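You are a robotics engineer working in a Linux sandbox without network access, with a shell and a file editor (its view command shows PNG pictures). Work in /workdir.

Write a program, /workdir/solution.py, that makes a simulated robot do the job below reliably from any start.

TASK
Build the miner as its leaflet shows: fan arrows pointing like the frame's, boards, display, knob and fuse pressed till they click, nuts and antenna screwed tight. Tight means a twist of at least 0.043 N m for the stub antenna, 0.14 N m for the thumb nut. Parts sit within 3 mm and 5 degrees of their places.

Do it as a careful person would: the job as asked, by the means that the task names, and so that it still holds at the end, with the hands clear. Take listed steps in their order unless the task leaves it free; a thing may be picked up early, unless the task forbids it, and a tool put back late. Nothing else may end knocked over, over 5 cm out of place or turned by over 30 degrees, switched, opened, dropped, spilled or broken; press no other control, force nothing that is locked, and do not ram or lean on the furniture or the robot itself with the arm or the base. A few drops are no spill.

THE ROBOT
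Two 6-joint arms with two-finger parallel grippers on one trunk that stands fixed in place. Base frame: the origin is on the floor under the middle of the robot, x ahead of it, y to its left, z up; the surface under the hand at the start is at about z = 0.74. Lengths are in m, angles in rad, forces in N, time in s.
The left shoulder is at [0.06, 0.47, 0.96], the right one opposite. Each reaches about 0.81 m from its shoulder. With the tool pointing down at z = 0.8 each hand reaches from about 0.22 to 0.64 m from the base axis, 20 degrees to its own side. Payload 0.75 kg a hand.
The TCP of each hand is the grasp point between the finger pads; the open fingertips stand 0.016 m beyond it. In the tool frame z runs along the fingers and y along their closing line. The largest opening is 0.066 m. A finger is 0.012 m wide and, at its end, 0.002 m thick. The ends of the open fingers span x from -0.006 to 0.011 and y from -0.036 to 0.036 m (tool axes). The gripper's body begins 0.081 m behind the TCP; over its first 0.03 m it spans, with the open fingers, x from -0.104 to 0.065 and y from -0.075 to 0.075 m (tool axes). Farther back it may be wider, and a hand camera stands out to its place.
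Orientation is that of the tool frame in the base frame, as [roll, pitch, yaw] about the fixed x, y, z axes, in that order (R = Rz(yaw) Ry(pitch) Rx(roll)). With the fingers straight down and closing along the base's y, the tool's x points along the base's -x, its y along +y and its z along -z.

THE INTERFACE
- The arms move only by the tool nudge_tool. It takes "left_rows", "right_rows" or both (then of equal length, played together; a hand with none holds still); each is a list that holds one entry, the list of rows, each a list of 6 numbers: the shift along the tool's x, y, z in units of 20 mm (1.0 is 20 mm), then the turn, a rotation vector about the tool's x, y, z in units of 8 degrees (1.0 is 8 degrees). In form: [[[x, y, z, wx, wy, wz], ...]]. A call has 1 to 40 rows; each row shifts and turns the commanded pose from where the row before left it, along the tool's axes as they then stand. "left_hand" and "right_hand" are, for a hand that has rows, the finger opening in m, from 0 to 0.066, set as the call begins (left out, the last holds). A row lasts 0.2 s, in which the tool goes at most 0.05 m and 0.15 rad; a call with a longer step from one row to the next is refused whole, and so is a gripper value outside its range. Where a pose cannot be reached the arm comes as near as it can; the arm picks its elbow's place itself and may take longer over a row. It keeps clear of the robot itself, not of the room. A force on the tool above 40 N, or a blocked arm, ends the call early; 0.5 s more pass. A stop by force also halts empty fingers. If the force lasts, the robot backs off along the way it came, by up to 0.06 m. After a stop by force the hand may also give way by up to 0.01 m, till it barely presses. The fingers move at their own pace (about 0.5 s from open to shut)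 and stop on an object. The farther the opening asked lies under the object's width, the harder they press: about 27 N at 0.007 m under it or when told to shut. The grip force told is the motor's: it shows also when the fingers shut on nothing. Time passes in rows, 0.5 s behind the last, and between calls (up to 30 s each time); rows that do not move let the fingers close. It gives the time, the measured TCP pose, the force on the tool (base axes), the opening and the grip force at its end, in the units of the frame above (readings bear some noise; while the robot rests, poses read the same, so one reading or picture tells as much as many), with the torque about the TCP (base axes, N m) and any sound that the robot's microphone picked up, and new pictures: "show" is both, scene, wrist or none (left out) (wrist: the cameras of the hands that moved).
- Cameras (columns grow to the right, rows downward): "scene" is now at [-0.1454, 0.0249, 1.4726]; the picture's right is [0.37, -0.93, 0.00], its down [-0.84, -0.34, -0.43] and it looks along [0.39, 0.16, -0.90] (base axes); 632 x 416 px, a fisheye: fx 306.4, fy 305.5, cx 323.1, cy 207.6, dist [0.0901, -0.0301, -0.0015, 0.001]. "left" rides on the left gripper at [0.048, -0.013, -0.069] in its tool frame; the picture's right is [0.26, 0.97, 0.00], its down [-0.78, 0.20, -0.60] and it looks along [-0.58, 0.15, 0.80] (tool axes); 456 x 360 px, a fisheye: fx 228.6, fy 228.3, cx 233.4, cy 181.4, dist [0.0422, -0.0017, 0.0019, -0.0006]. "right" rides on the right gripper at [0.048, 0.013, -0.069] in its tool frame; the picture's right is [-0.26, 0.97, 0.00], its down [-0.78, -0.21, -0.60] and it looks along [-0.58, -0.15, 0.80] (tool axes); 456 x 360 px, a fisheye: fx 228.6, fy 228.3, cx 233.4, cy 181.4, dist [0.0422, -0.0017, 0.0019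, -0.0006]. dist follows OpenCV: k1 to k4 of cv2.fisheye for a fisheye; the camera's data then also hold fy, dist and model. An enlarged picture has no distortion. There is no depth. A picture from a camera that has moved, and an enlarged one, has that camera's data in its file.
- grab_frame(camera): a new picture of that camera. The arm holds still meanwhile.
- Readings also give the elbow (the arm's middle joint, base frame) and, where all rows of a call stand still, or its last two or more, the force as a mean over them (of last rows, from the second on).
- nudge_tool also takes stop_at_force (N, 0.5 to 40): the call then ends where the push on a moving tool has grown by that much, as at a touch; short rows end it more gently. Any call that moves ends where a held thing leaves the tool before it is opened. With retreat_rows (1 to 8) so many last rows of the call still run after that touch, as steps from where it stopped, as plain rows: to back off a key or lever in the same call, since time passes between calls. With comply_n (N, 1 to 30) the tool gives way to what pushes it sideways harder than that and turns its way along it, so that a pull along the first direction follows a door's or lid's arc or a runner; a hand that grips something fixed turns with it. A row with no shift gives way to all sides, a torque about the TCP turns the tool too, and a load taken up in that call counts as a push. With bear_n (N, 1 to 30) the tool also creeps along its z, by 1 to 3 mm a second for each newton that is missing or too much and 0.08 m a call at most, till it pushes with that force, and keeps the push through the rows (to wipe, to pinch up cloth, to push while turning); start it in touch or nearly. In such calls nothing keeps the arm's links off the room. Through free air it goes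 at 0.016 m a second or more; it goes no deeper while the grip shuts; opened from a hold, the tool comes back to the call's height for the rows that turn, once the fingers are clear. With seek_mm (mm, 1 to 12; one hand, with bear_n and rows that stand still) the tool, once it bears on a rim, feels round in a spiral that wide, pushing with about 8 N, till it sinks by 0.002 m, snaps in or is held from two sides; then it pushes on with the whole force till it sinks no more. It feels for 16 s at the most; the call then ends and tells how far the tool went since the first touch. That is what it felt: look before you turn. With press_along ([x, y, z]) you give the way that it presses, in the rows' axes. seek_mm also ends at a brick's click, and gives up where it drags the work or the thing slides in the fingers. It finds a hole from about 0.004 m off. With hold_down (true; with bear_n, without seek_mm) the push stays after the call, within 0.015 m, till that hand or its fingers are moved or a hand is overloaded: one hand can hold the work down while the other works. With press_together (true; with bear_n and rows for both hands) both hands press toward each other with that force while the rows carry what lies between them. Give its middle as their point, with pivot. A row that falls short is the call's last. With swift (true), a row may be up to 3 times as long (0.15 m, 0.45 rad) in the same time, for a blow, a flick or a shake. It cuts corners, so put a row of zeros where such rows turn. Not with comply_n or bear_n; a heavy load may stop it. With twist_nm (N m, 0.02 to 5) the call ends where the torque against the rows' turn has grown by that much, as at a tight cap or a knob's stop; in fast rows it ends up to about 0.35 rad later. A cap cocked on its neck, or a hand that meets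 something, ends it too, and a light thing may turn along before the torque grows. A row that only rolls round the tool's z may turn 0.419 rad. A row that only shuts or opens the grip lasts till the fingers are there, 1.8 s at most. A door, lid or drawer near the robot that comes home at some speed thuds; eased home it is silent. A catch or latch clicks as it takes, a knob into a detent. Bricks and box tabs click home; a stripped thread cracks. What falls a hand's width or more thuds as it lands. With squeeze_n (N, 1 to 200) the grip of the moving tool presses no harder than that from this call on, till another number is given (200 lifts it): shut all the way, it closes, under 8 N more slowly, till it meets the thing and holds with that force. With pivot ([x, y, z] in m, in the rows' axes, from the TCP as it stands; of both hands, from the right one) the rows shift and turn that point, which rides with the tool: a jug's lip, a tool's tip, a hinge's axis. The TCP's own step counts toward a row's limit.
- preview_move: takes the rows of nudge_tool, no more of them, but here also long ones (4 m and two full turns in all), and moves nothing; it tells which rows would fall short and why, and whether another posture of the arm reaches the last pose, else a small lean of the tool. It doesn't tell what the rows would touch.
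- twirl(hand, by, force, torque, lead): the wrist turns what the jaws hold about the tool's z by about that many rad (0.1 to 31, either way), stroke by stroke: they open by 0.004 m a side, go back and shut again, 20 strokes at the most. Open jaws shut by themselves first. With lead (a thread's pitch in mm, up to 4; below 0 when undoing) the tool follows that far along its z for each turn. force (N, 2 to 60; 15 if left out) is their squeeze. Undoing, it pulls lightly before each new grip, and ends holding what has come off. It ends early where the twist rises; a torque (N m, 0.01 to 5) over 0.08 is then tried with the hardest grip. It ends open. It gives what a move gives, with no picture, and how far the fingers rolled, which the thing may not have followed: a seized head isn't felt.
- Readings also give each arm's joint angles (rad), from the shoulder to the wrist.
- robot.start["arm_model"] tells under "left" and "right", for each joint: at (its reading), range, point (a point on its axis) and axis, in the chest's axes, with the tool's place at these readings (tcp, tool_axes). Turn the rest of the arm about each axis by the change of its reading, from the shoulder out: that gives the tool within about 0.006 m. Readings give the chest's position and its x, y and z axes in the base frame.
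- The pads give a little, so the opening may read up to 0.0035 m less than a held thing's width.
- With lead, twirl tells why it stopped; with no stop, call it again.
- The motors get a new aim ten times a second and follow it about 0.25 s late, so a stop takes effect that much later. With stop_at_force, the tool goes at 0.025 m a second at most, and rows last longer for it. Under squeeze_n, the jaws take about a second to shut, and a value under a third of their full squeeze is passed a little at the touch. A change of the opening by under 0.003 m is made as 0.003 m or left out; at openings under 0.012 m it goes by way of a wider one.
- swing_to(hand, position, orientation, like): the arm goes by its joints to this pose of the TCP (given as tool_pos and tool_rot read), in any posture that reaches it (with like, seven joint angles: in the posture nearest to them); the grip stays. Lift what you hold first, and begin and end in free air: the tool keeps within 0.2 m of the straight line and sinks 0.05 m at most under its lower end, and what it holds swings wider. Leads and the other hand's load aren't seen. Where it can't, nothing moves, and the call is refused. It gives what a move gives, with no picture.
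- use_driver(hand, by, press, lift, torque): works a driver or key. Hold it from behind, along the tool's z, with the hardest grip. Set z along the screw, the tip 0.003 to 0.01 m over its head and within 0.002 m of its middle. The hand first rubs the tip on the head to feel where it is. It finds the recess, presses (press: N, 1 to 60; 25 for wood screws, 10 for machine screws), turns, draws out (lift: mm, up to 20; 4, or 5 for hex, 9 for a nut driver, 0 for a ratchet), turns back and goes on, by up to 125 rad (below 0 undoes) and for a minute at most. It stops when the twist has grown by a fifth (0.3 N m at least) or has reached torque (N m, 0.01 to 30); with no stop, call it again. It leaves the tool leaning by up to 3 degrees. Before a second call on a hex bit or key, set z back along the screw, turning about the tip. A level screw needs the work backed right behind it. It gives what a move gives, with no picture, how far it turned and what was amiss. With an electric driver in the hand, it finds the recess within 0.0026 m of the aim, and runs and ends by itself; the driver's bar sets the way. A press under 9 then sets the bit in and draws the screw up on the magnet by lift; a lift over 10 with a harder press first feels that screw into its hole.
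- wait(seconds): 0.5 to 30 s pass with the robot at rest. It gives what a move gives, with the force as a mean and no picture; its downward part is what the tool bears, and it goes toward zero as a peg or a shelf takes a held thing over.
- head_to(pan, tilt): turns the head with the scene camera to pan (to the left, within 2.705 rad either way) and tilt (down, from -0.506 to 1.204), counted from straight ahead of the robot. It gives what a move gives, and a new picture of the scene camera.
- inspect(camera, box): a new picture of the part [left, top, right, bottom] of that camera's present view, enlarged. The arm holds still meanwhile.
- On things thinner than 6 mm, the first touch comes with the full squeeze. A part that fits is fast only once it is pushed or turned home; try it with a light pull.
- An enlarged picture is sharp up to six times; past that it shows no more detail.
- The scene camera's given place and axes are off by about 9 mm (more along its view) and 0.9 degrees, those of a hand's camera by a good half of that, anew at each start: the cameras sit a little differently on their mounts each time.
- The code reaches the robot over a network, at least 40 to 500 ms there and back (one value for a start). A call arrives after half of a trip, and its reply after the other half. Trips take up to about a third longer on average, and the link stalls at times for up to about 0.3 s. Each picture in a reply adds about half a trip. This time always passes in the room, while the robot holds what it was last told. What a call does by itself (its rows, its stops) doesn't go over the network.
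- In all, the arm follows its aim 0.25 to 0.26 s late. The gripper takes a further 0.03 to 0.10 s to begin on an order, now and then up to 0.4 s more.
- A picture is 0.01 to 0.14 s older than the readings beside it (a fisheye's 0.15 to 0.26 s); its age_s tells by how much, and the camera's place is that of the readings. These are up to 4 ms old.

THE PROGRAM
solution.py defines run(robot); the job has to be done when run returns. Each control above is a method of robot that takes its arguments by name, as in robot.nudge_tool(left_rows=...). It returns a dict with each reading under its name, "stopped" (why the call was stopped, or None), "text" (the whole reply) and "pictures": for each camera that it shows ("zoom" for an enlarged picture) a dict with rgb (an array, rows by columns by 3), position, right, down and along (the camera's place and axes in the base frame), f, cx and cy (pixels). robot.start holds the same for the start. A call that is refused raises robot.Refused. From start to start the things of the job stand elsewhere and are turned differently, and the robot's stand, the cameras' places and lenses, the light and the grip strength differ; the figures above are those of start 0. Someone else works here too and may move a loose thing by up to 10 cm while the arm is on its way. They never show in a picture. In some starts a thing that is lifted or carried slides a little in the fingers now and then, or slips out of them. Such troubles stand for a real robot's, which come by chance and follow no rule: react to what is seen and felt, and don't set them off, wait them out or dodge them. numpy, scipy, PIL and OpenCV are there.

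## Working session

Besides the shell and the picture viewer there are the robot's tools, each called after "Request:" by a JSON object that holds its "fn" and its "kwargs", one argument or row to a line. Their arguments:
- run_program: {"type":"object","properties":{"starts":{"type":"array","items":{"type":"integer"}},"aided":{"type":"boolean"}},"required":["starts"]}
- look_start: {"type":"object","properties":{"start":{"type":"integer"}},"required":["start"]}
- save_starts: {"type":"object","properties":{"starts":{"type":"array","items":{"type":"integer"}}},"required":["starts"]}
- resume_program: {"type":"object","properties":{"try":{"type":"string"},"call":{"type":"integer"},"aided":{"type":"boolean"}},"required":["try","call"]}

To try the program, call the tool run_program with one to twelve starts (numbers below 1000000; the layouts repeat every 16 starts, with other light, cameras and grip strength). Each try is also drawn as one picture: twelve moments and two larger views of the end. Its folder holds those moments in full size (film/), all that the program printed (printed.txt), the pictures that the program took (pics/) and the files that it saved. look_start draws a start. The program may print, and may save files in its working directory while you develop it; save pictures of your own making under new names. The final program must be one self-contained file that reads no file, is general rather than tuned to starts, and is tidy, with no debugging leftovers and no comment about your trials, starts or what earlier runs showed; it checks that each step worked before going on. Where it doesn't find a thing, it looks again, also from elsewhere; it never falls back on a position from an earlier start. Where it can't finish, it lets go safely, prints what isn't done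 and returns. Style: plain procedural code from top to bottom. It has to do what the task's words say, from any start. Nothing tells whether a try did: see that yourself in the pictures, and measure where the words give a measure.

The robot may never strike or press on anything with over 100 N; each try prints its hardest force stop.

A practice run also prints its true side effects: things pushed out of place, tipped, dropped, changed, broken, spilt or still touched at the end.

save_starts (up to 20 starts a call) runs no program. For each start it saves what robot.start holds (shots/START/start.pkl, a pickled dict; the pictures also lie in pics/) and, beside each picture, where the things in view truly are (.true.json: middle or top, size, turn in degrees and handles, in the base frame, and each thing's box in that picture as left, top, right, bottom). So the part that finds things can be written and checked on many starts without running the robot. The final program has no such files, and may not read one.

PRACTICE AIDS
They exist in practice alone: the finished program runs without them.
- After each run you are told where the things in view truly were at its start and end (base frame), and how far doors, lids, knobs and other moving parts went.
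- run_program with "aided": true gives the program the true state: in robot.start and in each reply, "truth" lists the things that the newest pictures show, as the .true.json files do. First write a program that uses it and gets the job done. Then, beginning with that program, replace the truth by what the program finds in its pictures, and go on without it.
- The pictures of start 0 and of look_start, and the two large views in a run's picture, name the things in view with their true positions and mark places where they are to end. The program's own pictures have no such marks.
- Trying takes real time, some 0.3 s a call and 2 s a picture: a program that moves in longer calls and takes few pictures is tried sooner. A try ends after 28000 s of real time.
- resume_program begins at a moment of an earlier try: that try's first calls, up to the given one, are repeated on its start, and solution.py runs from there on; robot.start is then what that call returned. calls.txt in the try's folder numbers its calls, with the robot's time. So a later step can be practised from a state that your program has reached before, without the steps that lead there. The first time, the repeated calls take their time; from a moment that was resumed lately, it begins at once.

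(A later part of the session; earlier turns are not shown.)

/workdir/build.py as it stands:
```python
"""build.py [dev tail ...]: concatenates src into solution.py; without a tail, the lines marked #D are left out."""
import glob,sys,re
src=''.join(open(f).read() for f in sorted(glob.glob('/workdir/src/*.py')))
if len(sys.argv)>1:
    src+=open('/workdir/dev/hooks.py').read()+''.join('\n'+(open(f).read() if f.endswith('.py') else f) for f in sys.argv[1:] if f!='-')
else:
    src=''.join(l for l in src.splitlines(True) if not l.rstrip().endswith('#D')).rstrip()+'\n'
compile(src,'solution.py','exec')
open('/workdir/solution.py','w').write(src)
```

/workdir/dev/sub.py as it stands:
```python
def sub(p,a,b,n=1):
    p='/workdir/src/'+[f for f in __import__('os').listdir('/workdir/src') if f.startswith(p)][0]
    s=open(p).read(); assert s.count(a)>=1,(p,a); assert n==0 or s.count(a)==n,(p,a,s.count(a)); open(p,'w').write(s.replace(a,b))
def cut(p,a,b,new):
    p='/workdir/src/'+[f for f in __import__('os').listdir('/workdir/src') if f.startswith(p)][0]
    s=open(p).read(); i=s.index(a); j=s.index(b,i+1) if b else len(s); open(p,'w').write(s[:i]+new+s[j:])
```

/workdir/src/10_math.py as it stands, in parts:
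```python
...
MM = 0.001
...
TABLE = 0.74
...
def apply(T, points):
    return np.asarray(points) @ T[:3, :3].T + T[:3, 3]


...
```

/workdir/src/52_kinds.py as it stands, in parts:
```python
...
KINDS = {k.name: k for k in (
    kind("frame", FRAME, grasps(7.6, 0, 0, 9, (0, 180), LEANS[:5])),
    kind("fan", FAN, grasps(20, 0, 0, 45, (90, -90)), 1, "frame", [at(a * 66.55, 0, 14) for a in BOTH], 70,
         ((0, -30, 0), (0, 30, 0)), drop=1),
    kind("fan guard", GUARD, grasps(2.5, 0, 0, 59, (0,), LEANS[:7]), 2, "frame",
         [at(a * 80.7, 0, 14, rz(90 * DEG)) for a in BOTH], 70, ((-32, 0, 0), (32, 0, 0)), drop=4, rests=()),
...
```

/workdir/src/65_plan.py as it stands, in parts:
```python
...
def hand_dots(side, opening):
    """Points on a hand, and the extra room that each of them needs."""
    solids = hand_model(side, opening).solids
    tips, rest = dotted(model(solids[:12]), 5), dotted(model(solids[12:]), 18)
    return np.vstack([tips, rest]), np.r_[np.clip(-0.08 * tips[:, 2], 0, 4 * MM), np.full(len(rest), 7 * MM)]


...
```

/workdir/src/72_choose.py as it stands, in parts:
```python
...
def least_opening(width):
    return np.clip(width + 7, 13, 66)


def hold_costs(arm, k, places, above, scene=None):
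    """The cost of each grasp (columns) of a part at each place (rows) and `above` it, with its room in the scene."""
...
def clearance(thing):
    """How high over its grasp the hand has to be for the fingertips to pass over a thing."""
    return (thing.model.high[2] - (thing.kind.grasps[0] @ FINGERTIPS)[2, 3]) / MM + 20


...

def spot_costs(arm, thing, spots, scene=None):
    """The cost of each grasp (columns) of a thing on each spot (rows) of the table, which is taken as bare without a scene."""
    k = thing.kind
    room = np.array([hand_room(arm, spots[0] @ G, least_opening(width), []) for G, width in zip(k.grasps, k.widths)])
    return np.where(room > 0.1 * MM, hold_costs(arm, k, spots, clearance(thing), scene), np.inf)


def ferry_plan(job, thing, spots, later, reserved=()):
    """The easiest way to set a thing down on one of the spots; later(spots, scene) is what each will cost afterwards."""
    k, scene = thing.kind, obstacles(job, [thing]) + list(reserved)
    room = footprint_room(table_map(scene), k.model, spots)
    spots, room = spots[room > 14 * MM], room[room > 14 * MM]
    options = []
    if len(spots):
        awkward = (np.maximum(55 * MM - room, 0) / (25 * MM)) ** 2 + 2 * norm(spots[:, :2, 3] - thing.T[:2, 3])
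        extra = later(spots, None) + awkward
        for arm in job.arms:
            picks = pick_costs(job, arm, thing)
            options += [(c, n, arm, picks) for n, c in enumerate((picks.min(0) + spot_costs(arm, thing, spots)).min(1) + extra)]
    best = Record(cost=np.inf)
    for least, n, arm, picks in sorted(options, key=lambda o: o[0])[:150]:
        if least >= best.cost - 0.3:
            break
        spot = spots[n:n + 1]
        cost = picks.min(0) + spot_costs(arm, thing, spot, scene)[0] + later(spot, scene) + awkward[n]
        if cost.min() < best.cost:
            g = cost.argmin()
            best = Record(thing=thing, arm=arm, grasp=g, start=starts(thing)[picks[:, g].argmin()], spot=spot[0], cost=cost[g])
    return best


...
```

```bash
cd /workdir && cat src/55_motion.py src/65_plan.py
```

```text
# ---------------------------------------------------------------- talking to the robot

def read_pose(reply, name):
    return pose(reply[name + "_tool_pos"], Rotation.from_euler("xyz", reply[name + "_tool_rot"]).as_matrix())


def take_readings(job, reply):
    for arm in job.arms:
        told = np.delete(reply[arm.name + "_joint angles"], 2)
        solved = joints_for(arm.side, read_pose(reply, arm.name))
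        arm.q = solved if np.abs(solved - told).max() < 1.0 * DEG else told
        arm.opening = reply[arm.name + "_opening"] / MM
        arm.squeeze = reply[arm.name + "_finger_force"]
        arm.force = np.array(reply[arm.name + "_contact_force"])
        arm.twist = reply[arm.name + "_torque"][2]


def call(job, control, **arguments):
    reply = getattr(job.robot, control)(**arguments)
    called(job, control, arguments, reply)  #D
    if control != "inspect":
        take_readings(job, reply)
        job.clicks += "snap" in reply["text"] or "click" in reply["text"]
        for arm in job.arms if reply["stopped"] else ():
            lose_aim(arm)
    return reply


def tool(arm):
    return true_tool(arm, arm.q)


def other(job, arm):
    return job.arms[arm is job.arms[0]]


# ---------------------------------------------------------------- moving an arm

def on_grid(T):
    """A pose as the robot stores it, so that the commanded pose can be followed without drift."""
    angles = np.round(Rotation.from_matrix(T[:3, :3]).as_euler("xyz"), 3)
    return np.round(T[:3, 3], 4), angles


def aim_pose(arm, aim):
    p, angles = on_grid(tool_at(arm.side, aim))
    return pose(p, Rotation.from_euler("xyz", angles).as_matrix())


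def rows_to(A, B):
    step = gap(A, B)
    n = int(max(norm(step[:3]) / 0.048, norm(step[3:]) / 0.145)) + 1
    rows = []
    for k in range(n):
        R = moved(A, step * k / n)[:3, :3]
        rows.append(np.r_[R.T @ step[:3] / 0.02, R.T @ step[3:] / (8 * DEG)] / n)
    return rows


def play(job, arm, aims, rest=1, opening=None, **options):
    """Commands the joint angles `aims`, a row each, and then stands still for `rest` rows."""
    rows = []
    for aim in aims:
        rows += rows_to(aim_pose(arm, arm.aim), aim_pose(arm, aim))
        arm.aim = aim
    rows += [np.zeros(6)] * rest
    if opening is not None:
        options[arm.name + "_hand"] = float(np.clip(opening, 0, 66)) * MM
    while rows:
        reply = call(job, "nudge_tool", **{arm.name + "_rows": [np.array(rows[:40]).tolist()]}, **options)
        rows = rows[40:]
        if reply["stopped"]:
            break
    return reply


def lose_aim(arm):
    """After the robot has moved the command by itself, it is known only from the readings."""
    arm.goal, arm.lead, arm.sure = arm.q.copy(), np.zeros(6), False
    arm.aim = arm.goal - sag(arm.side, arm.goal)


def lead_to(arm, q):
    """The command for the next posture, which lies ahead of it by the joints' sag and friction."""
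    arm.lead = np.clip(arm.lead + 3 * (q - arm.goal), -PLAY, PLAY)
    arm.goal = q
    return q - sag(arm.side, q) + arm.lead


def check_grip(job, reply):
    for arm in job.arms:
        if arm.held and (arm.opening < max(arm.width - 6, 0.35) or "left the" in (reply["stopped"] or "")):
            thing, arm.held = arm.held, None
            job.things = [t for t in job.things if t is not thing]
            job.lost.append(thing.name)
            raise Trouble("the %s has slipped from the %s hand" % (thing.name, arm.name))


def glide(job, arm, q):
    """Goes straight to a posture by the joints, which is exact and also makes the commanded pose known."""
    aim = lead_to(arm, q)
    p, angles = on_grid(tool_at(arm.side, aim))
    try:
        reply = call(job, "swing_to", hand=arm.name, position=p.tolist(), orientation=angles.tolist(),
                     like=np.insert(aim, 2, 0).tolist())
        if not reply["stopped"]:
            arm.aim, arm.sure = aim, True
    except job.robot.Refused as e:
        log('  REFUSED', e)  #D
        reply = play(job, arm, np.linspace(arm.aim, aim, int(np.abs(aim - arm.aim).max() / 0.13) + 2)[1:])
    check_grip(job, reply)


def follow(job, arm, path, calm=False, **options):
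    """Takes the joints through a path of postures.

    With `calm` the command falls back at the end, so that the arm does not creep on while pictures are taken."""
    aims = [lead_to(arm, q) for q in path]
    if calm:
        aims += [aims[-1]] * 3 + [aims[-1] - 0.8 * arm.lead]
        arm.lead = 0.2 * arm.lead
    check_grip(job, play(job, arm, aims, **options))


def eased(n):
    t = np.arange(1, n + 1) / n
    return t - 0.8 * np.sin(2 * np.pi * t) / (2 * np.pi)


def straight(arm, start, T, pace):
    """The postures of a straight line between two tool poses, about `pace` millimetres apart."""
    step = gap(start, T)
    n = int(max(norm(step[:3]) / (pace * MM), norm(step[3:]) / min(0.08, pace * DEG))) + 1
    return posture(arm, np.array([moved(start, t * step) for t in eased(n)]))


def line(job, arm, *stations, pace=8, **options):
    """Goes in straight lines through some tool poses."""
    path = np.vstack([straight(arm, A, B, pace) for A, B in zip((true_tool(arm, arm.goal), *stations), stations)])
    if leeway(arm, path).min() < -0.1:
        raise Trouble("a straight move leaves the arm's reach")
    follow(job, arm, path, **options)


def set_fingers(job, arm, opening, rows=4, **options):
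    return play(job, arm, [], rest=rows, opening=opening, **options)


def nudge(job, arm, shift):
    glide(job, arm, posture(arm, shifted(true_tool(arm, arm.goal), shift * MM)))


def lack(arm, T, points):
    """How far some points of the tool are beside, and how far over, where they would be at the pose T, in millimetres."""
    error = (apply(tool(arm), points) - apply(T, points)) / MM
    return norm(error[:, :2]).max(), error[:, 2].mean()


def arrive(job, arm, T, points, within):
    """Comes down to the tool pose T, again and again, till the readings put `points` where they belong.

    Each stroke turns every joint through its friction in the same way, so what it lacks repeats and can be learnt."""
    down = posture(arm, T) - posture(arm, raised(T, 9))
    way = np.where((down < -0.1 * DEG) & (np.arange(6) != 1), -1, 1)
    stroke = way * np.maximum(way * down, LEAST_STROKE)
    for k in range(10):
        q = posture(arm, moved(T, arm.bias))
        glide(job, arm, q - stroke)
        glide(job, arm, q)
        aside, over = lack(arm, T, points)
        log('    arrive', k, round(over, 1), round(aside, 1))  #D
        if aside < within * (1 + 0.1 * k) and abs(over) < 1.2:
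            return
        arm.bias = np.clip(arm.bias + max(1 / (k + 1), 0.3) * gap(tool(arm), T), -MOST_BIAS, MOST_BIAS)


def bear(job, arm, q, force, **options):
    """Commands the posture q and as much beyond it as the joints give way when the tool pushes with `force`."""
    reached = tool_at(arm.side, q + np.vstack([np.zeros(6), 1e-5 * np.eye(6)]))
    tips = carried(reached, FINGERTIPS[None, :3, 3])[:, 0]
    torque = (tips[1:] - tips[0]) @ force / 1e-5
    aim = q - sag(arm.side, q) + torque / STIFFNESS + np.clip(torque / STIFFNESS, -PLAY, PLAY)
    return play(job, arm, arm.aim + eased(3)[:, None] * (aim - arm.aim), **options)

# ---------------------------------------------------------------- keeping clear

STAND = model([box(DARK, -300, 185, -700, 700, 700, 835)])
LINK = model([box(DARK, -30, 330, -32, 32, -32, 32)])
FAR = 50 * MM


@lru_cache(None)
def hand_dots(side, opening):
    """Points on a hand, and the extra room that each of them needs."""
    solids = hand_model(side, opening).solids
    tips, rest = dotted(model(solids[:12]), 5), dotted(model(solids[12:]), 18)
    return np.vstack([tips, rest]), np.r_[np.clip(-0.08 * tips[:, 2], 0, 4 * MM), np.full(len(rest), 7 * MM)]


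def distances(points, obstacles):
    """How far each point is from the nearest obstacle, up to FAR."""
    flat = points.reshape(-1, 3)
    nearest = np.full(len(flat), FAR)
    for m, T in obstacles:
        corners = apply(T, m.outline)
        i = np.flatnonzero(((flat > corners.min(0) - FAR) & (flat < corners.max(0) + FAR)).all(1))
        local = apply(inv(T), flat[i])
        for centre, half in zip(m.centres, m.halves) if len(i) else ():
            d = np.abs(local - centre) - half
            nearest[i] = np.minimum(nearest[i], norm(np.maximum(d, 0)) + np.minimum(d.max(1), 0))
    return nearest.reshape(points.shape[:-1])


def arm_bodies(arm, q):
    elbow, wrist, _ = linkage(arm.side, q)
    d, T = wrist - elbow, true_tool(arm, q)
    bodies = [(hand_model(arm.side, round(arm.opening)), T),
              (LINK, pose(elbow, rz(np.arctan2(d[1], d[0])) @ ry(-np.arcsin(d[2] / FOREARM))))]
    return bodies + ([(arm.held.model, T @ arm.grip)] if arm.held else [])


def known_things(job, skip=()):
    return [(t.model, t.T) for t in job.things if t.state != "held" and not any(t is s for s in skip)]


def obstacles(job, skip=()):
    return [(STAND, pose())] + job.scenery + known_things(job, skip)


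def hand_room(arm, T, opening, things):
    """The room that is left round the hand at each of the tool poses T."""
    dots, extra = hand_dots(arm.side, round(opening))
    points = carried(T, dots)
    return (np.minimum(distances(points, things), points[..., 2] - TABLE) - extra).min(-1)


def room_between(arm, q, opening, bodies):
    """The room, scaled to compare with other rooms, that an arm in each of the postures q leaves to the other arm's bodies."""
    elbow, wrist, _ = linkage(arm.side, q)
    dots, extra = hand_dots(arm.side, round(opening))
    hand = (distances(carried(true_tool(arm, q), dots[::3]), bodies) - extra[::3]).min(-1)
    return np.minimum(3 * (hand - 25 * MM), 10 * (distances(np.linspace(elbow, wrist, 7, axis=-2), bodies).min(-1) - 37 * MM))


def arm_room(job, arm, q, opening=None, busy=()):
    """The room round the hand, its load and the forearm in each of the postures q; the other arm may also go to `busy`."""
    T, things, second = true_tool(arm, q), obstacles(job), other(job, arm)
    neighbour = [body for p in (second.q, *busy) for body in arm_bodies(second, p)]
    elbow, wrist, _ = linkage(arm.side, q)
    opening = arm.opening if opening is None else opening
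    room = [hand_room(arm, T, opening, things), room_between(arm, q, opening, neighbour),
            10 * (distances(np.linspace(elbow, wrist, 7, axis=-2), things).min(-1) - 37 * MM)]
    if arm.held:
        points = carried(T @ arm.grip, arm.held.kind.dots)
        room.append(np.minimum(distances(points, things + neighbour), points[..., 2] - TABLE).min(-1))
    return np.min(room, axis=0)


def route(arm, goal, rise, lift, pace):
    """Postures from the arm's present one to `goal`, in an arc that raises the tool by `rise` and the shoulder by `lift`."""
    t = np.linspace(0, 1, 200)[:, None]
    across = np.clip((t - 0.15) / 0.7, 0, 1) if rise or lift else t
    path = arm.goal + (3 - 2 * across) * across ** 2 * (goal - arm.goal)
    arc = np.sin(np.minimum(4 * np.minimum(t, 1 - t), 1) * np.pi / 2)
    higher = path + wrap(posture(arm, shifted(true_tool(arm, path), rise * MM * arc * UP)) - path)
    path = np.clip(higher, np.minimum(path, LOWEST_JOINTS + 0.06), np.maximum(path, HIGHEST_JOINTS - 0.06))
    path[:, 1:2] -= lift * arc
    T = tool_at(arm.side, path)
    steps = gap(T[:-1], T[1:])
    rows = np.r_[0, np.cumsum(np.maximum(norm(steps[:, :3]) / 0.025, norm(steps[:, 3:]) / 0.08) / pace + 1e-9)]
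    marks = eased(int(rows[-1]) + 2) * rows[-1]
    return np.array([np.interp(marks, rows, joint) for joint in path.T]).T


def make_way(job, arm, postures):
    """Parks the other arm if it stands near any of these postures."""
    second = other(job, arm)
    if room_between(arm, np.array(postures), 66, arm_bodies(second, second.q)).min() < 20 * MM:
        travel(job, second, PARKED)


def travel(job, arm, goal, pace=1.4, **options):
    """Goes to a posture through free air."""
    if not arm.sure:
        glide(job, arm, arm.goal)
    if np.abs(goal - arm.goal).max() < 1e-3 and not options:
        return None
    opening = max(arm.opening, options.get("opening", 0))
    wanted = min(20 * MM, arm_room(job, arm, np.array([arm.goal, goal]), opening).min() - 2 * MM)
    tried = []
    for rise, lift in ((0, 0), (35, 0), (0, 0.12), (70, 0), (40, 0.15), (110, 0), (0, 0.3), (80, 0.2), (40, 0.4), (120, 0.35)):
        path = route(arm, goal, rise, lift, pace)
        tried.append((arm_room(job, arm, np.r_[path, (path[1:] + path[:-1]) / 2], opening).min(), path))
        if tried[-1][0] >= wanted:
            return follow(job, arm, path, **options)
    neighbour = other(job, arm)
    if np.abs(neighbour.goal - PARKED).max() < 0.05 or job.yielding:
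        room, path = max(tried, key=lambda t: t[0])
        if room < min(wanted - 2 * MM, 8 * MM):
            raise Trouble("there is no free way for the %s arm" % arm.name)
        return follow(job, arm, path, **options)
    job.yielding = True
    try:
        travel(job, neighbour, PARKED)
    finally:
        job.yielding = False
    return travel(job, arm, goal, pace, **options)


PARKED = np.array([-0.4, -0.41, 1.86, 0.0, 1.7, -0.4])


# ---------------------------------------------------------------- places to look from

def viewpoints(arm, target, ranges):
    """Free postures in which the hand's camera sees `target` past the fingers, and the camera's places."""
    yaw, lean, aside, away = (a.ravel() for a in np.meshgrid(
        np.arange(0, 360, 20) * DEG, np.arange(-45, 31, 15) * DEG, np.array([-20, 0, 20]) * DEG, ranges))
    R = pointing_down(yaw, lean) @ rx(aside)
    camera = moved(arm.eye.mount, arm.eye.error)[:3, 3]
    T = pose(target - (R @ (camera + away[:, None] * unit(np.array([-0.3, 0.08 * arm.side, 0.95])))[..., None])[..., 0], R)
    q = posture(arm, T)
    good = (leeway(arm, q) > 0.03) & (T[:, 0, 3] > 0.22) & (T[:, 2, 3] > TABLE + 0.04)
    return q[good], carried(T[good], camera[None])[:, 0]


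def watch(job, arm, points, busy, slope=30, ranges=(0.17, 0.22, 0.28, 0.36)):
    """Brings a hand's camera to where it looks down on some points, while the other arm works in the postures `busy`."""
    target, second = points.mean(0), other(job, arm)
    postures, places = viewpoints(arm, target, ranges)
    d, behind = unit(places - target), unit((eye_pose(job.head)[:3, 3] - target) * (1, 1, 0))
    cost = (((np.arcsin(d[:, 2]) - slope * DEG) / (15 * DEG)) ** 2 + 1.5 * (d @ behind) ** 2 + 10 * norm(places - target)
            + 0.3 * norm(postures - arm.goal))
    order = np.argsort(cost)[:250]
    sight = unit(places[order, None] - points)[:, :, None] * np.geomspace(8 * MM, 0.16, 12)[:, None] + points[:, None]
    blocked = (distances(sight, obstacles(job) + arm_bodies(second, busy[0])) < 0).any(-1).mean(-1)
    order = order[np.argsort(cost[order] + 4 * blocked)]
    for k in range(0, len(order), 25):
        free = order[k:k + 25][arm_room(job, arm, postures[order[k:k + 25]], busy=busy) > 22 * MM]
        if len(free):
            log('  watch', d[free[0]], norm(places[free[0]] - target), cost[free[0]])  #D
            return travel(job, arm, postures[free[0]], calm=True)
    return travel(job, arm, PARKED)


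def park(job):
    for arm in sorted(job.arms, key=lambda a: -tool(a)[2, 3]):
        travel(job, arm, PARKED, **({} if arm.held else {"opening": 66}))
```

```bash
cd /workdir && cat src/30_models.py; cat dev/hooks.py dev/env.py dev/ev.sh
```

```text
# ---------------------------------------------------------------- the things' shapes and colours

MAT, WHITE, CREAM, SILVER, STEEL = (105, 125, 100), (235, 228, 215), (235, 220, 185), (215, 205, 195), (170, 162, 152)
GREY, BLACK, FINGER, DARK = (85, 80, 78), (48, 45, 46), (22, 20, 18), (14, 12, 12)
GOLD, YELLOW, ORANGE, COPPER, RED = (215, 160, 50), (225, 175, 15), (195, 95, 35), (205, 105, 45), (160, 40, 35)
GREEN, TEAL, GLASS, BLUE, NAVY = (45, 115, 60), (45, 150, 130), (110, 175, 155), (25, 65, 150), (28, 38, 58)
SEA, BRASS, PLATE = (10, 45, 85), (175, 145, 65), (140, 128, 122)
BOTH = (1, -1)


def finger_solids(opening):
    solids = []
    for s in BOTH:
        def ring(z, x0, x1, wide=None):
            inner = opening / 2 - 0.16 + (16 - z) * 0.106
            outer = opening / 2 + (wide or 0.94 + (16 - z) * 0.437)
            return [(x0, s * inner, z), (x1, s * inner, z), (x1, s * outer, z), (x0, s * outer, z)]

        solids += [solid(FINGER, [ring(14.8, -1.1, 9.0), ring(-4.15, -8.2, 12.9)]),
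                   solid(FINGER, [ring(-4.15, -8.2, 2.6), ring(-36, -20.2, -12.4), ring(-58, -28.4, -20.6, 26.7)]),
                   solid(FINGER, [ring(-4.15, 2.6, 12.9), ring(-37.9, 9.4, 19.9)]),
                   solid(FINGER, [ring(-37.9, 9.4, 19.9), ring(-48.6, 16.2, 28.2, 26.7), ring(-64, 22.2, 28.2, 26.7)]),
                   box(FINGER, -18.7, 20.4, s * (opening / 2 + 7.9), s * (opening / 2 + 26.7), -79.7, -58.4),
                   box(FINGER, -18.7, 26.2, s * (opening / 2 + 7.9), s * (opening / 2 + 26.7), -65.2, -58.4)]
    return solids


@lru_cache(None)
def hand_model(side, opening):
    return model(finger_solids(opening) + [
        box(FINGER, -22, 22, -75, 75, -112, -81), box(FINGER, -32, 32, -32, 32, -225, -112),
        box(FINGER, -108, -22, -28, 28, -165, -100), box(FINGER, 50, 66, -side * 26, side * 2, -112, -72)])


def frame_model():
    solids = [box(SILVER, -85, 85, -45, 45, 3.2, 6.2), prism(GREEN, rounded(46, 34, 2), 6.2, 7.55)]
    for y in (-22, 0, 22):
        solids += socket(CREAM, -14, y, 7.55, 15, (22.1, 3.8), (19.45, 1.1), 0.75)
        solids.append(box(BLACK, 14, 30, y - 4, y + 4, 7.55, 15))
    for a in BOTH:
        solids.append(box(BLACK, a * 53.1, a * 85, -30.5, 30.5, 6.2, 14))
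        solids += arrow(YELLOW, a * 69, 0, 14, 16.3, 1.65, 8.25, 4.2)
        for y in (-22, 0, 22):
            solids.append(box(BLACK, a * 52.1, a * 56, y - 4, y + 4, 6.2, 53.9, 1.1))
            solids += [box(BLACK, a * 47.6, a * 53.1, y + b * 1.15, y + b * 4.35, 6.2, 53.9, 1.1) for b in BOTH]
        for b in BOTH:
            for x0, x1, y0, y1 in ((82.25, 85, 27.1, 45), (78.1, 83.3, 33, 45), (77, 79.15, 27.1, 45), (60.4, 78.1, 30.5, 45),
                                   (55, 61.5, 30.5, 37.6), (53.1, 56.1, 27.1, 37.6), (53.1, 61.5, 41.4, 45)):
                solids.append(box(BLACK, a * x0, a * x1, b * y0, b * y1, 6.2, 84, 0.85))
            solids += arrow(YELLOW, a * 69, 57.9, b * 45, 22.4, 2.3, 11.3, 5.8, "xzy")
        solids.append(lathe(SILVER, a * 70, a * 38, [(84, 2.5), (90.8, 2.5), (92.45, 1.55)]))
    return model(solids)


FRAME = frame_model()


def fan_model():
    solids = [prism(WHITE, [(u, v + 30) for u, v in rounded(30, 30, 3)], -10, 10, "yzx")] + arrow(GREY, 0, 0, 60, 16, 1.6, 8, 4)
    for s in BOTH:
        solids.append(lathe(GREY, 0, 30, [(s * 10 - 0.03, 28), (s * 10 + 0.03, 28)], "yzx", 36))
        solids += [spot(GREY, a * 25, 30 + b * 25, s * 10, 1.8, "yzx") for a in BOTH for b in BOTH]
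    return model(solids)


FAN = fan_model()
GUARD = model([box(SILVER, -32.5, 32.5, -1.25, 1.25, 0, 69)])
PANEL = model([box(GLASS, -60, 60, -1.5, 1.5, 0, 76.9, clear=True), box(TEAL, -52, 52, -1.6, 1.6, 70, 77)])


def board_model():
    solids = [box(NAVY, -51.5, 51.5, -0.85, 0.85, 7, 63.4), box(NAVY, -33, 5, -0.85, 0.85, 0, 7),
              box(SILVER, -44.25, 44.25, -10.9, -0.85, 10, 47.6)]
    for a in BOTH:
        solids += [box(GOLD, a * 25, a * 35, -3.5, 3.5, 56.6, 64.3), lathe(GOLD, a * 30, 0, [(64.3, 1.9), (70.1, 1.9), (72, 0.75)])]
        solids += [box(DARK, a * x - 4, a * x + 4, 0.85, 1.8, z - 4, z + 4) for x in (11, 33) for z in (17.1, 37.4)]
    return model(solids)


BOARD = board_model()
BAR = model([prism(COPPER, rounded(30, 6, 1.5), 0, 8)] + [spot(DARK, x, 0, 8, 2.4) for x in (-22, 0, 22)])
BOARD_HOLES = ((-28, 16), (6, 16), (-28, -16), (28, -16))


def fuse_socket(colour, x, y, z0, z1):
    return socket(colour, x, y, z0, z1, (11.6, 4.6), (8.1, 1.1), 0.6)


def display_socket(colour, post_colour, x, y, z0, z1, posts):
    return (socket(colour, x, y, z0, z1, (8.2, 3), (6.5, 1.25), 0.85)
            + [lathe(post_colour, x + u, y + v, [(z0, 2), (z1, 2)]) for u, v in posts])


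def deck_model():
    solids = [prism(SILVER, rounded(85, 45, 3), 0, 2), box(BLACK, -33.8, 33.8, 26.2, 33.8, 20, 27.9, 0.75),
              lathe(GOLD, -64, 24, [(2, 4.9), (5, 4.9)]), lathe(GOLD, -64, 24, [(5, 2.9), (9.3, 2.9), (10.3, 1.9)])]
    for a in BOTH:
        solids += [spot(DARK, a * 70, a * 38, 2, 2.8), box(BLACK, a * 25, a * 32, 26.2, 33.8, 2, 20)]
    for x, y in BOARD_HOLES:
        solids += [lathe(GOLD, x - 6, y - 16, [(2, 3), (8, 3)]), lathe(GOLD, x - 6, y - 16, [(8, 1.4), (11.3, 1.4), (12.5, 0.4)])]
    return model(solids + fuse_socket(BLACK, 59, -22, 2, 12))


DECK = deck_model()
NUT = model([lathe(GOLD, 0, 0, [(0, 5), (4, 5)]), lathe(GOLD, 0, 0, [(4, 9.9), (13, 9.9)], n=24), spot(DARK, 0, 0, 13, 2.75)])
CONTROL = model([prism(RED, rounded(32, 20, 2), 0, 1.6), box(STEEL, 14, 26, -4, 8, 1.6, 7),
                 lathe(STEEL, 20, 2, [(7, 2.9), (15.7, 2.9), (17.1, 1.85)])]
                + [spot(GREY, x, y, 1.6, 1.7) for x, y in BOARD_HOLES]
                + display_socket(BLACK, WHITE, -10, 6, 1.6, 8.6, ((-14, -13), (14, -13))))
DISPLAY = model([box(GOLD, -6.1, 6.1, 5.4, 6.6, 0, 6), box(SEA, -18, 18, -10, 10, 6, 7.2),
                 box(BLUE, -17, 17, -9, 9, 7.2, 12), box(DARK, -15, 15, -7.7, 3.1, 11.97, 12.03)])
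KNOB = model([lathe(BLACK, 0, 0, [(0, 7.9), (13.3, 7.9)], n=24), lathe(SILVER, 0, 0, [(13.3, 6.5), (13.6, 6.5)], n=24)])
ANTENNA = model([lathe(BRASS, 0, 0, [(0, 6.4), (8, 6.4)], n=16),
                 lathe(BLACK, 0, 0, [(8, 6.3), (26, 6.3), (53.7, 4.3), (56, 2.9)], n=16)])
FUSE = model([box(YELLOW, -9.55, 9.55, -2.5, 2.5, 6.4, 18.7)] + [box(SILVER, a * 2.15, a * 7.5, -0.4, 0.4, 0, 6.4) for a in BOTH])


def rack_model(length, width, height, slots):
    """A plate with two slotted posts for each (place, half length, half thickness) of `slots`."""
    solids = [box(PLATE, -length, length, -width, width, 0, 4)]
    for y, reach, half in slots:
        for a in BOTH:
            solids.append(box(ORANGE, a * reach, a * (reach + 3.1), y - half - 3, y + half + 3, 4, height))
            solids += [box(ORANGE, a * (reach - 4.2), a * reach, y + b * half, y + b * (half + 3), 4, height) for b in BOTH]
    return model(solids)


PANEL_RACK = rack_model(68, 58, 24, [(-42, 33.4, 1.6), (-14, 33.4, 1.6), (14, 60.9, 1.8), (42, 60.9, 1.8)])
BOARD_RACK = rack_model(59.4, 52, 28, [(y, 52.3, 1.2) for y in (-36, 0, 36)])
HOLDER = model([box(ORANGE, -30, 30, -50, 50, 0, 3)] + fuse_socket(ORANGE, 0, 30, 3, 12)
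               + display_socket(ORANGE, ORANGE, 0, -34, 3, 11.3, ((-12, 13), (12, 13))))


def cradle_model(length, width):
    walls = [box(ORANGE, a * (length - 6), a * length, -width, width, 0, 12) for a in BOTH]
    return model(walls + [box(ORANGE, 6 - length, length - 6, -width, width, 0, 2)])


DECK_CRADLE, CONTROL_CRADLE = cradle_model(60, 28), cradle_model(22, 11)


# ======== development aids (not part of the final program)
import pickle, time, os, sys
np.set_printoptions(precision=2, suppress=True, linewidth=220)
LOG = open('log.txt', 'w', buffering=1); T_REAL = time.time(); NPIC = [0]
def log(*a): print(f'[{time.time()-T_REAL:4.0f}]', *a, file=LOG)
def mmdeg(s): return np.r_[s[:3] / MM, s[3:] / DEG].round(2)
def called(job, control, arguments, reply):
    job.calls = getattr(job, 'calls', 0) + 1; job.reply = reply
    extra = [l for l in reply['text'].split('\n') if l and not l.startswith(("stops so far", "clock", 'left_', 'right_', 'chest', 'head', 'left joints', 'right joints'))]
    if 'left the' in (reply['stopped'] or ''): log('  HAND at', [(a.name, tool(a)[:3, 3].round(3), round(a.opening, 1), a.held and a.held.name, a.held and a.held.T[:3, 3].round(3)) for a in job.arms if a.name in reply['stopped']])
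    if (reply['stopped'] or extra) and control not in ('inspect', 'head_to'): log('  call', job.calls, control, reply['stopped'], ' | '.join(e for e in extra if e[-25:] not in (reply['stopped'] or ''))[:300])
def checkpoint(job, name):
    d = {k: v for k, v in vars(job).items() if k not in ('robot', 'reply')}
    pickle.dump(d, open(f'cp_{name}.pkl', 'wb')); log('checkpoint', name, 'call', job.calls)
def restore(robot, path):
    job = Record(**pickle.load(open(path, 'rb'))); job.robot = robot; take_readings(job, robot.start); return job
def gam(im, g=0.65): return (255 * (im / 255.) ** g).astype(np.uint8)
def overlay(shot, items, k=2, others=()):
    im = cv2.resize(gam(shot.rgb), None, fx=k, fy=k, interpolation=cv2.INTER_CUBIC)
    for n, (m, T) in enumerate(items):
        e = edge_samples(m, T, shot, [x for j, x in enumerate(items) if j != n] + list(others), 700)
        for u, v in (e.uv + 0.5) * k - 0.5: cv2.circle(im, (int(round(u * 16)), int(round(v * 16))), 9, [(255, 0, 255), (0, 255, 255), (255, 0, 0), (0, 80, 255)][n % 4], -1, cv2.LINE_AA, 4)
    return im
def show(name, shot, items=(), others=()):
    if shot is None: return
    NPIC[0] += 1; cv2.imwrite(f'o{NPIC[0]:03d}_{name}.jpg', overlay(shot, items, 1.5, others)[..., ::-1])
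def keep(name, shot, **kw):
    if shot is None: return
    NPIC[0] += 1
    pickle.dump(dict(picture=dict(rgb=shot.rgb, f=shot.f, cx=shot.centre[0], cy=shot.centre[1]), T=shot.T, eye=shot.eye.name, **kw), open(f's{NPIC[0]:03d}_{name}.pkl', 'wb'))
TRACE=[]
def trace(job, arm, *a):
    TRACE.append((arm.name, arm.q.copy(), arm.aim.copy(), *a))
def dump_trace(): pickle.dump(TRACE, open('trace.pkl','wb'))
def true_things(job, layout=0):
    tr=pickle.load(open('/workdir/dev/truth.pkl','rb'))[layout]
    out=[(t['name'],pose((*t['centre'][:2],t['foot_top_z'][0]),rz(t['yaw']*DEG))) for t in tr]
    A=landmark(job,0)@inv(out[0][1])
    return [(n,A@T) for n,T in out]
def log_locate(job, shots, items, terms, around):
    for j, it in enumerate(items):
        log('    locate', j, mmdeg(it.step), ' '.join(f'{s.eye.name[0]}:{t.found.score:.2f}/{t.found.count}/w{t.weight:.1f}' for s, t in zip(shots, terms[j::len(items)])))
    ims=[]
    for k, s in enumerate(shots):
        ims.append(overlay(s, [(t.item.model, t.found.T) for t in terms[k*len(items):(k+1)*len(items)]], 632 / s.size[0], list(around) + hands(job)))
    NPIC[0] += 1; cv2.imwrite(f'o{NPIC[0]:03d}_c{job.calls}.jpg', np.hstack(ims)[..., ::-1])
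    pickle.dump(dict(shots=[dict(picture=dict(rgb=s.rgb, f=s.f, cx=s.centre[0], cy=s.centre[1]), T=s.T, eye=s.eye.name) for s in shots],
        items=[(NAME_OF.get(len(i.model.corners)), i.T, i.step) for i in items], around=[(NAME_OF.get(len(m.corners)), T) for m, T in around], hands=[(a.side, a.opening, tool(a)) for a in job.arms]), open(f's{NPIC[0]:03d}.pkl', 'wb'))
NAME_OF={len(k.model.corners):k.name for k in KINDS.values()}
def stage(job, name, work=None):
    job.work = work; checkpoint(job, f'{job.calls:04d}_{name}')
def restore(robot, path):
    job = Record(**pickle.load(open(glob.glob('/workdir/runs/'+path)[0], 'rb'))); job.robot = robot; take_readings(job, robot.start)
    for t in job.things:
        if t.kind: t.kind = KINDS[t.name]; t.model = t.kind.model
    return job
import glob
def guarded(f):
    def run(robot):
        try: f(robot)
        except Exception:
            import traceback; t = traceback.format_exc().split('\n'); log('ERROR', ' < '.join(l.strip().split(', ',1)[1] for l in t[::-1] if l.startswith('  File')), '::', t[-2]); print(t[-2])
    return run
def log_survey(job, shot):
    log('  survey lacking', [n for n in LOOKS if lacking(job, n)], 'scenery', len(job.scenery), 'strange', len(job.strange), 'blind', len(job.blind))
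    NPIC[0] += 1; im = overlay(shot, known_things(job), 1)
    for m, T in job.scenery:
        for a, b in zip(pixels(shot, apply(T, m.starts)), pixels(shot, apply(T, m.ends))): cv2.line(im, tuple(map(int, a)), tuple(map(int, b)), (255, 255, 0), 2)
    for p in pixels(shot, job.blind): cv2.circle(im, tuple(map(int, p)), 3, (255, 255, 255), -1)
    cv2.imwrite(f'o{NPIC[0]:03d}_survey.jpg', (im[130:880, 200:2200] if shot.size[0] > 1000 else im)[..., ::-1])
    cv2.imwrite(f'p{NPIC[0]:03d}.jpg', shot.rgb[..., ::-1], [cv2.IMWRITE_JPEG_QUALITY, 97]); pickle.dump(dict(f=shot.f, cx=shot.centre[0], cy=shot.centre[1], T=shot.T), open(f'p{NPIC[0]:03d}.pkl', 'wb'))
import sys,glob,pickle,time,numpy as np,cv2
exec(''.join(l for f in sorted(glob.glob('/workdir/src/*.py')) for l in open(f) if not l.rstrip().endswith('#D')))
np.set_printoptions(precision=2, suppress=True, linewidth=200)
def mmdeg(s): return np.r_[s[:3] / MM, s[3:] / DEG].round(2)
def load(p): return pickle.load(open(glob.glob('/workdir/runs/'+p)[0],'rb'))
def old_panorama(L, F=1500.):
    d=glob.glob(f'/workdir/runs/00[67]_start{L}')[0]; ps=[pickle.load(open(d+f'/t{i}.pkl','rb'))['pictures']['zoom'] for i in range(8)]
    lo=np.min([(-p['cx']*F/p['f'],-p['cy']*F/p['f']) for p in ps],0); hi=np.max([((631-p['cx'])*F/p['f'],(631-p['cy'])*F/p['f']) for p in ps],0)
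    size=(hi-lo).astype(int); out=np.zeros((size[1],size[0],3),np.uint8)
    for p in ps:
        s=F/p['f']; M=np.array([[s,0,-p['cx']*s-lo[0]],[0,s,-p['cy']*s-lo[1]]])
        cv2.warpAffine(p['rgb'],M,tuple(map(int,size)),out,cv2.INTER_LINEAR,cv2.BORDER_TRANSPARENT)
    return make_shot(dict(rgb=out,f=F,cx=-lo[0],cy=-lo[1]),camera_pose(ps[0])),ps
#!/bin/bash
# ev.sh RUN: one line of events per start
for d in /workdir/runs/$1*; do echo "== $(basename $d) L$(( ${d##*start} % 16 )) $(tail -1 $d/log.txt | cut -c1-6) fitted $(grep -c FITTED $d/log.txt) pokes $(grep -c poked $d/log.txt)"
grep -E "TROUBLE|ERROR|DRAW|REFUSED|gone|stopped|thud|crack|STUCK|HAND" $d/log.txt | sed -E 's/ +/ /g; s/; the commanded pose.*//; s/line [0-9]+, in //g' | cut -c1-${2:-190}; done
```

```bash
cd /workdir && cat dev/sub.py && python3 - <<'E'
exec(open('dev/sub.py').read())
cut('72','def spot_costs(','def ferry_plan(','''@lru_cache(None)
def off_table(side, name, level):
    """Which grasps of a part keep the hand off the table. `level` is that row of the part's pose which gives heights."""
    hands = (hand_dots(side, round(least_opening(width))) for width in KINDS[name].widths)
    return np.array([(apply(G, dots) @ level[:3] + level[3] - extra).min() > TABLE + 0.1 * MM
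                     for G, (dots, extra) in zip(KINDS[name].grasps, hands)])


def spot_costs(arm, thing, spots, scene=None):
    """The cost of each grasp (columns) of a thing on each spot (rows) of the table, which is taken as bare without a scene."""
    clear = off_table(arm.side, thing.name, tuple(spots[0, 2].round(5)))
    return np.where(clear, hold_costs(arm, thing.kind, spots, clearance(thing), scene), np.inf)


''')
E
python3 build.py "run = guarded(run)" && python3 -c "import solution" && cat dev/off.py | head -40
```

```text
def sub(p,a,b,n=1):
    p='/workdir/src/'+[f for f in __import__('os').listdir('/workdir/src') if f.startswith(p)][0]
    s=open(p).read(); assert s.count(a)>=1,(p,a); assert n==0 or s.count(a)==n,(p,a,s.count(a)); open(p,'w').write(s.replace(a,b))
def cut(p,a,b,new):
    p='/workdir/src/'+[f for f in __import__('os').listdir('/workdir/src') if f.startswith(p)][0]
    s=open(p).read(); i=s.index(a); j=s.index(b,i+1) if b else len(s); open(p,'w').write(s[:i]+new+s[j:])
"""offline job from a saved panorama"""
import sys,os
os.makedirs('/tmp/off',exist_ok=True); os.chdir('/tmp/off')
exec(open('/workdir/dev/env.py').read().replace("if not l.rstrip().endswith('#D')",""))
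exec(open('/workdir/dev/hooks.py').read())
LINES=[]
def log(*a): LINES.append(' '.join(map(str,a)))
def offline(S):
    job=Record(**load(f'06[23]_start{S}/cp_*pan.pkl')); d=load(f'06[23]_start{S}/s001_pan.pkl'); s=sort_colours(make_shot(d['picture'],d['T']))
    add_missing(job,s); map_the_rest(job,s); NPIC[0]=S-1; log_survey(job,s); return job,s
```

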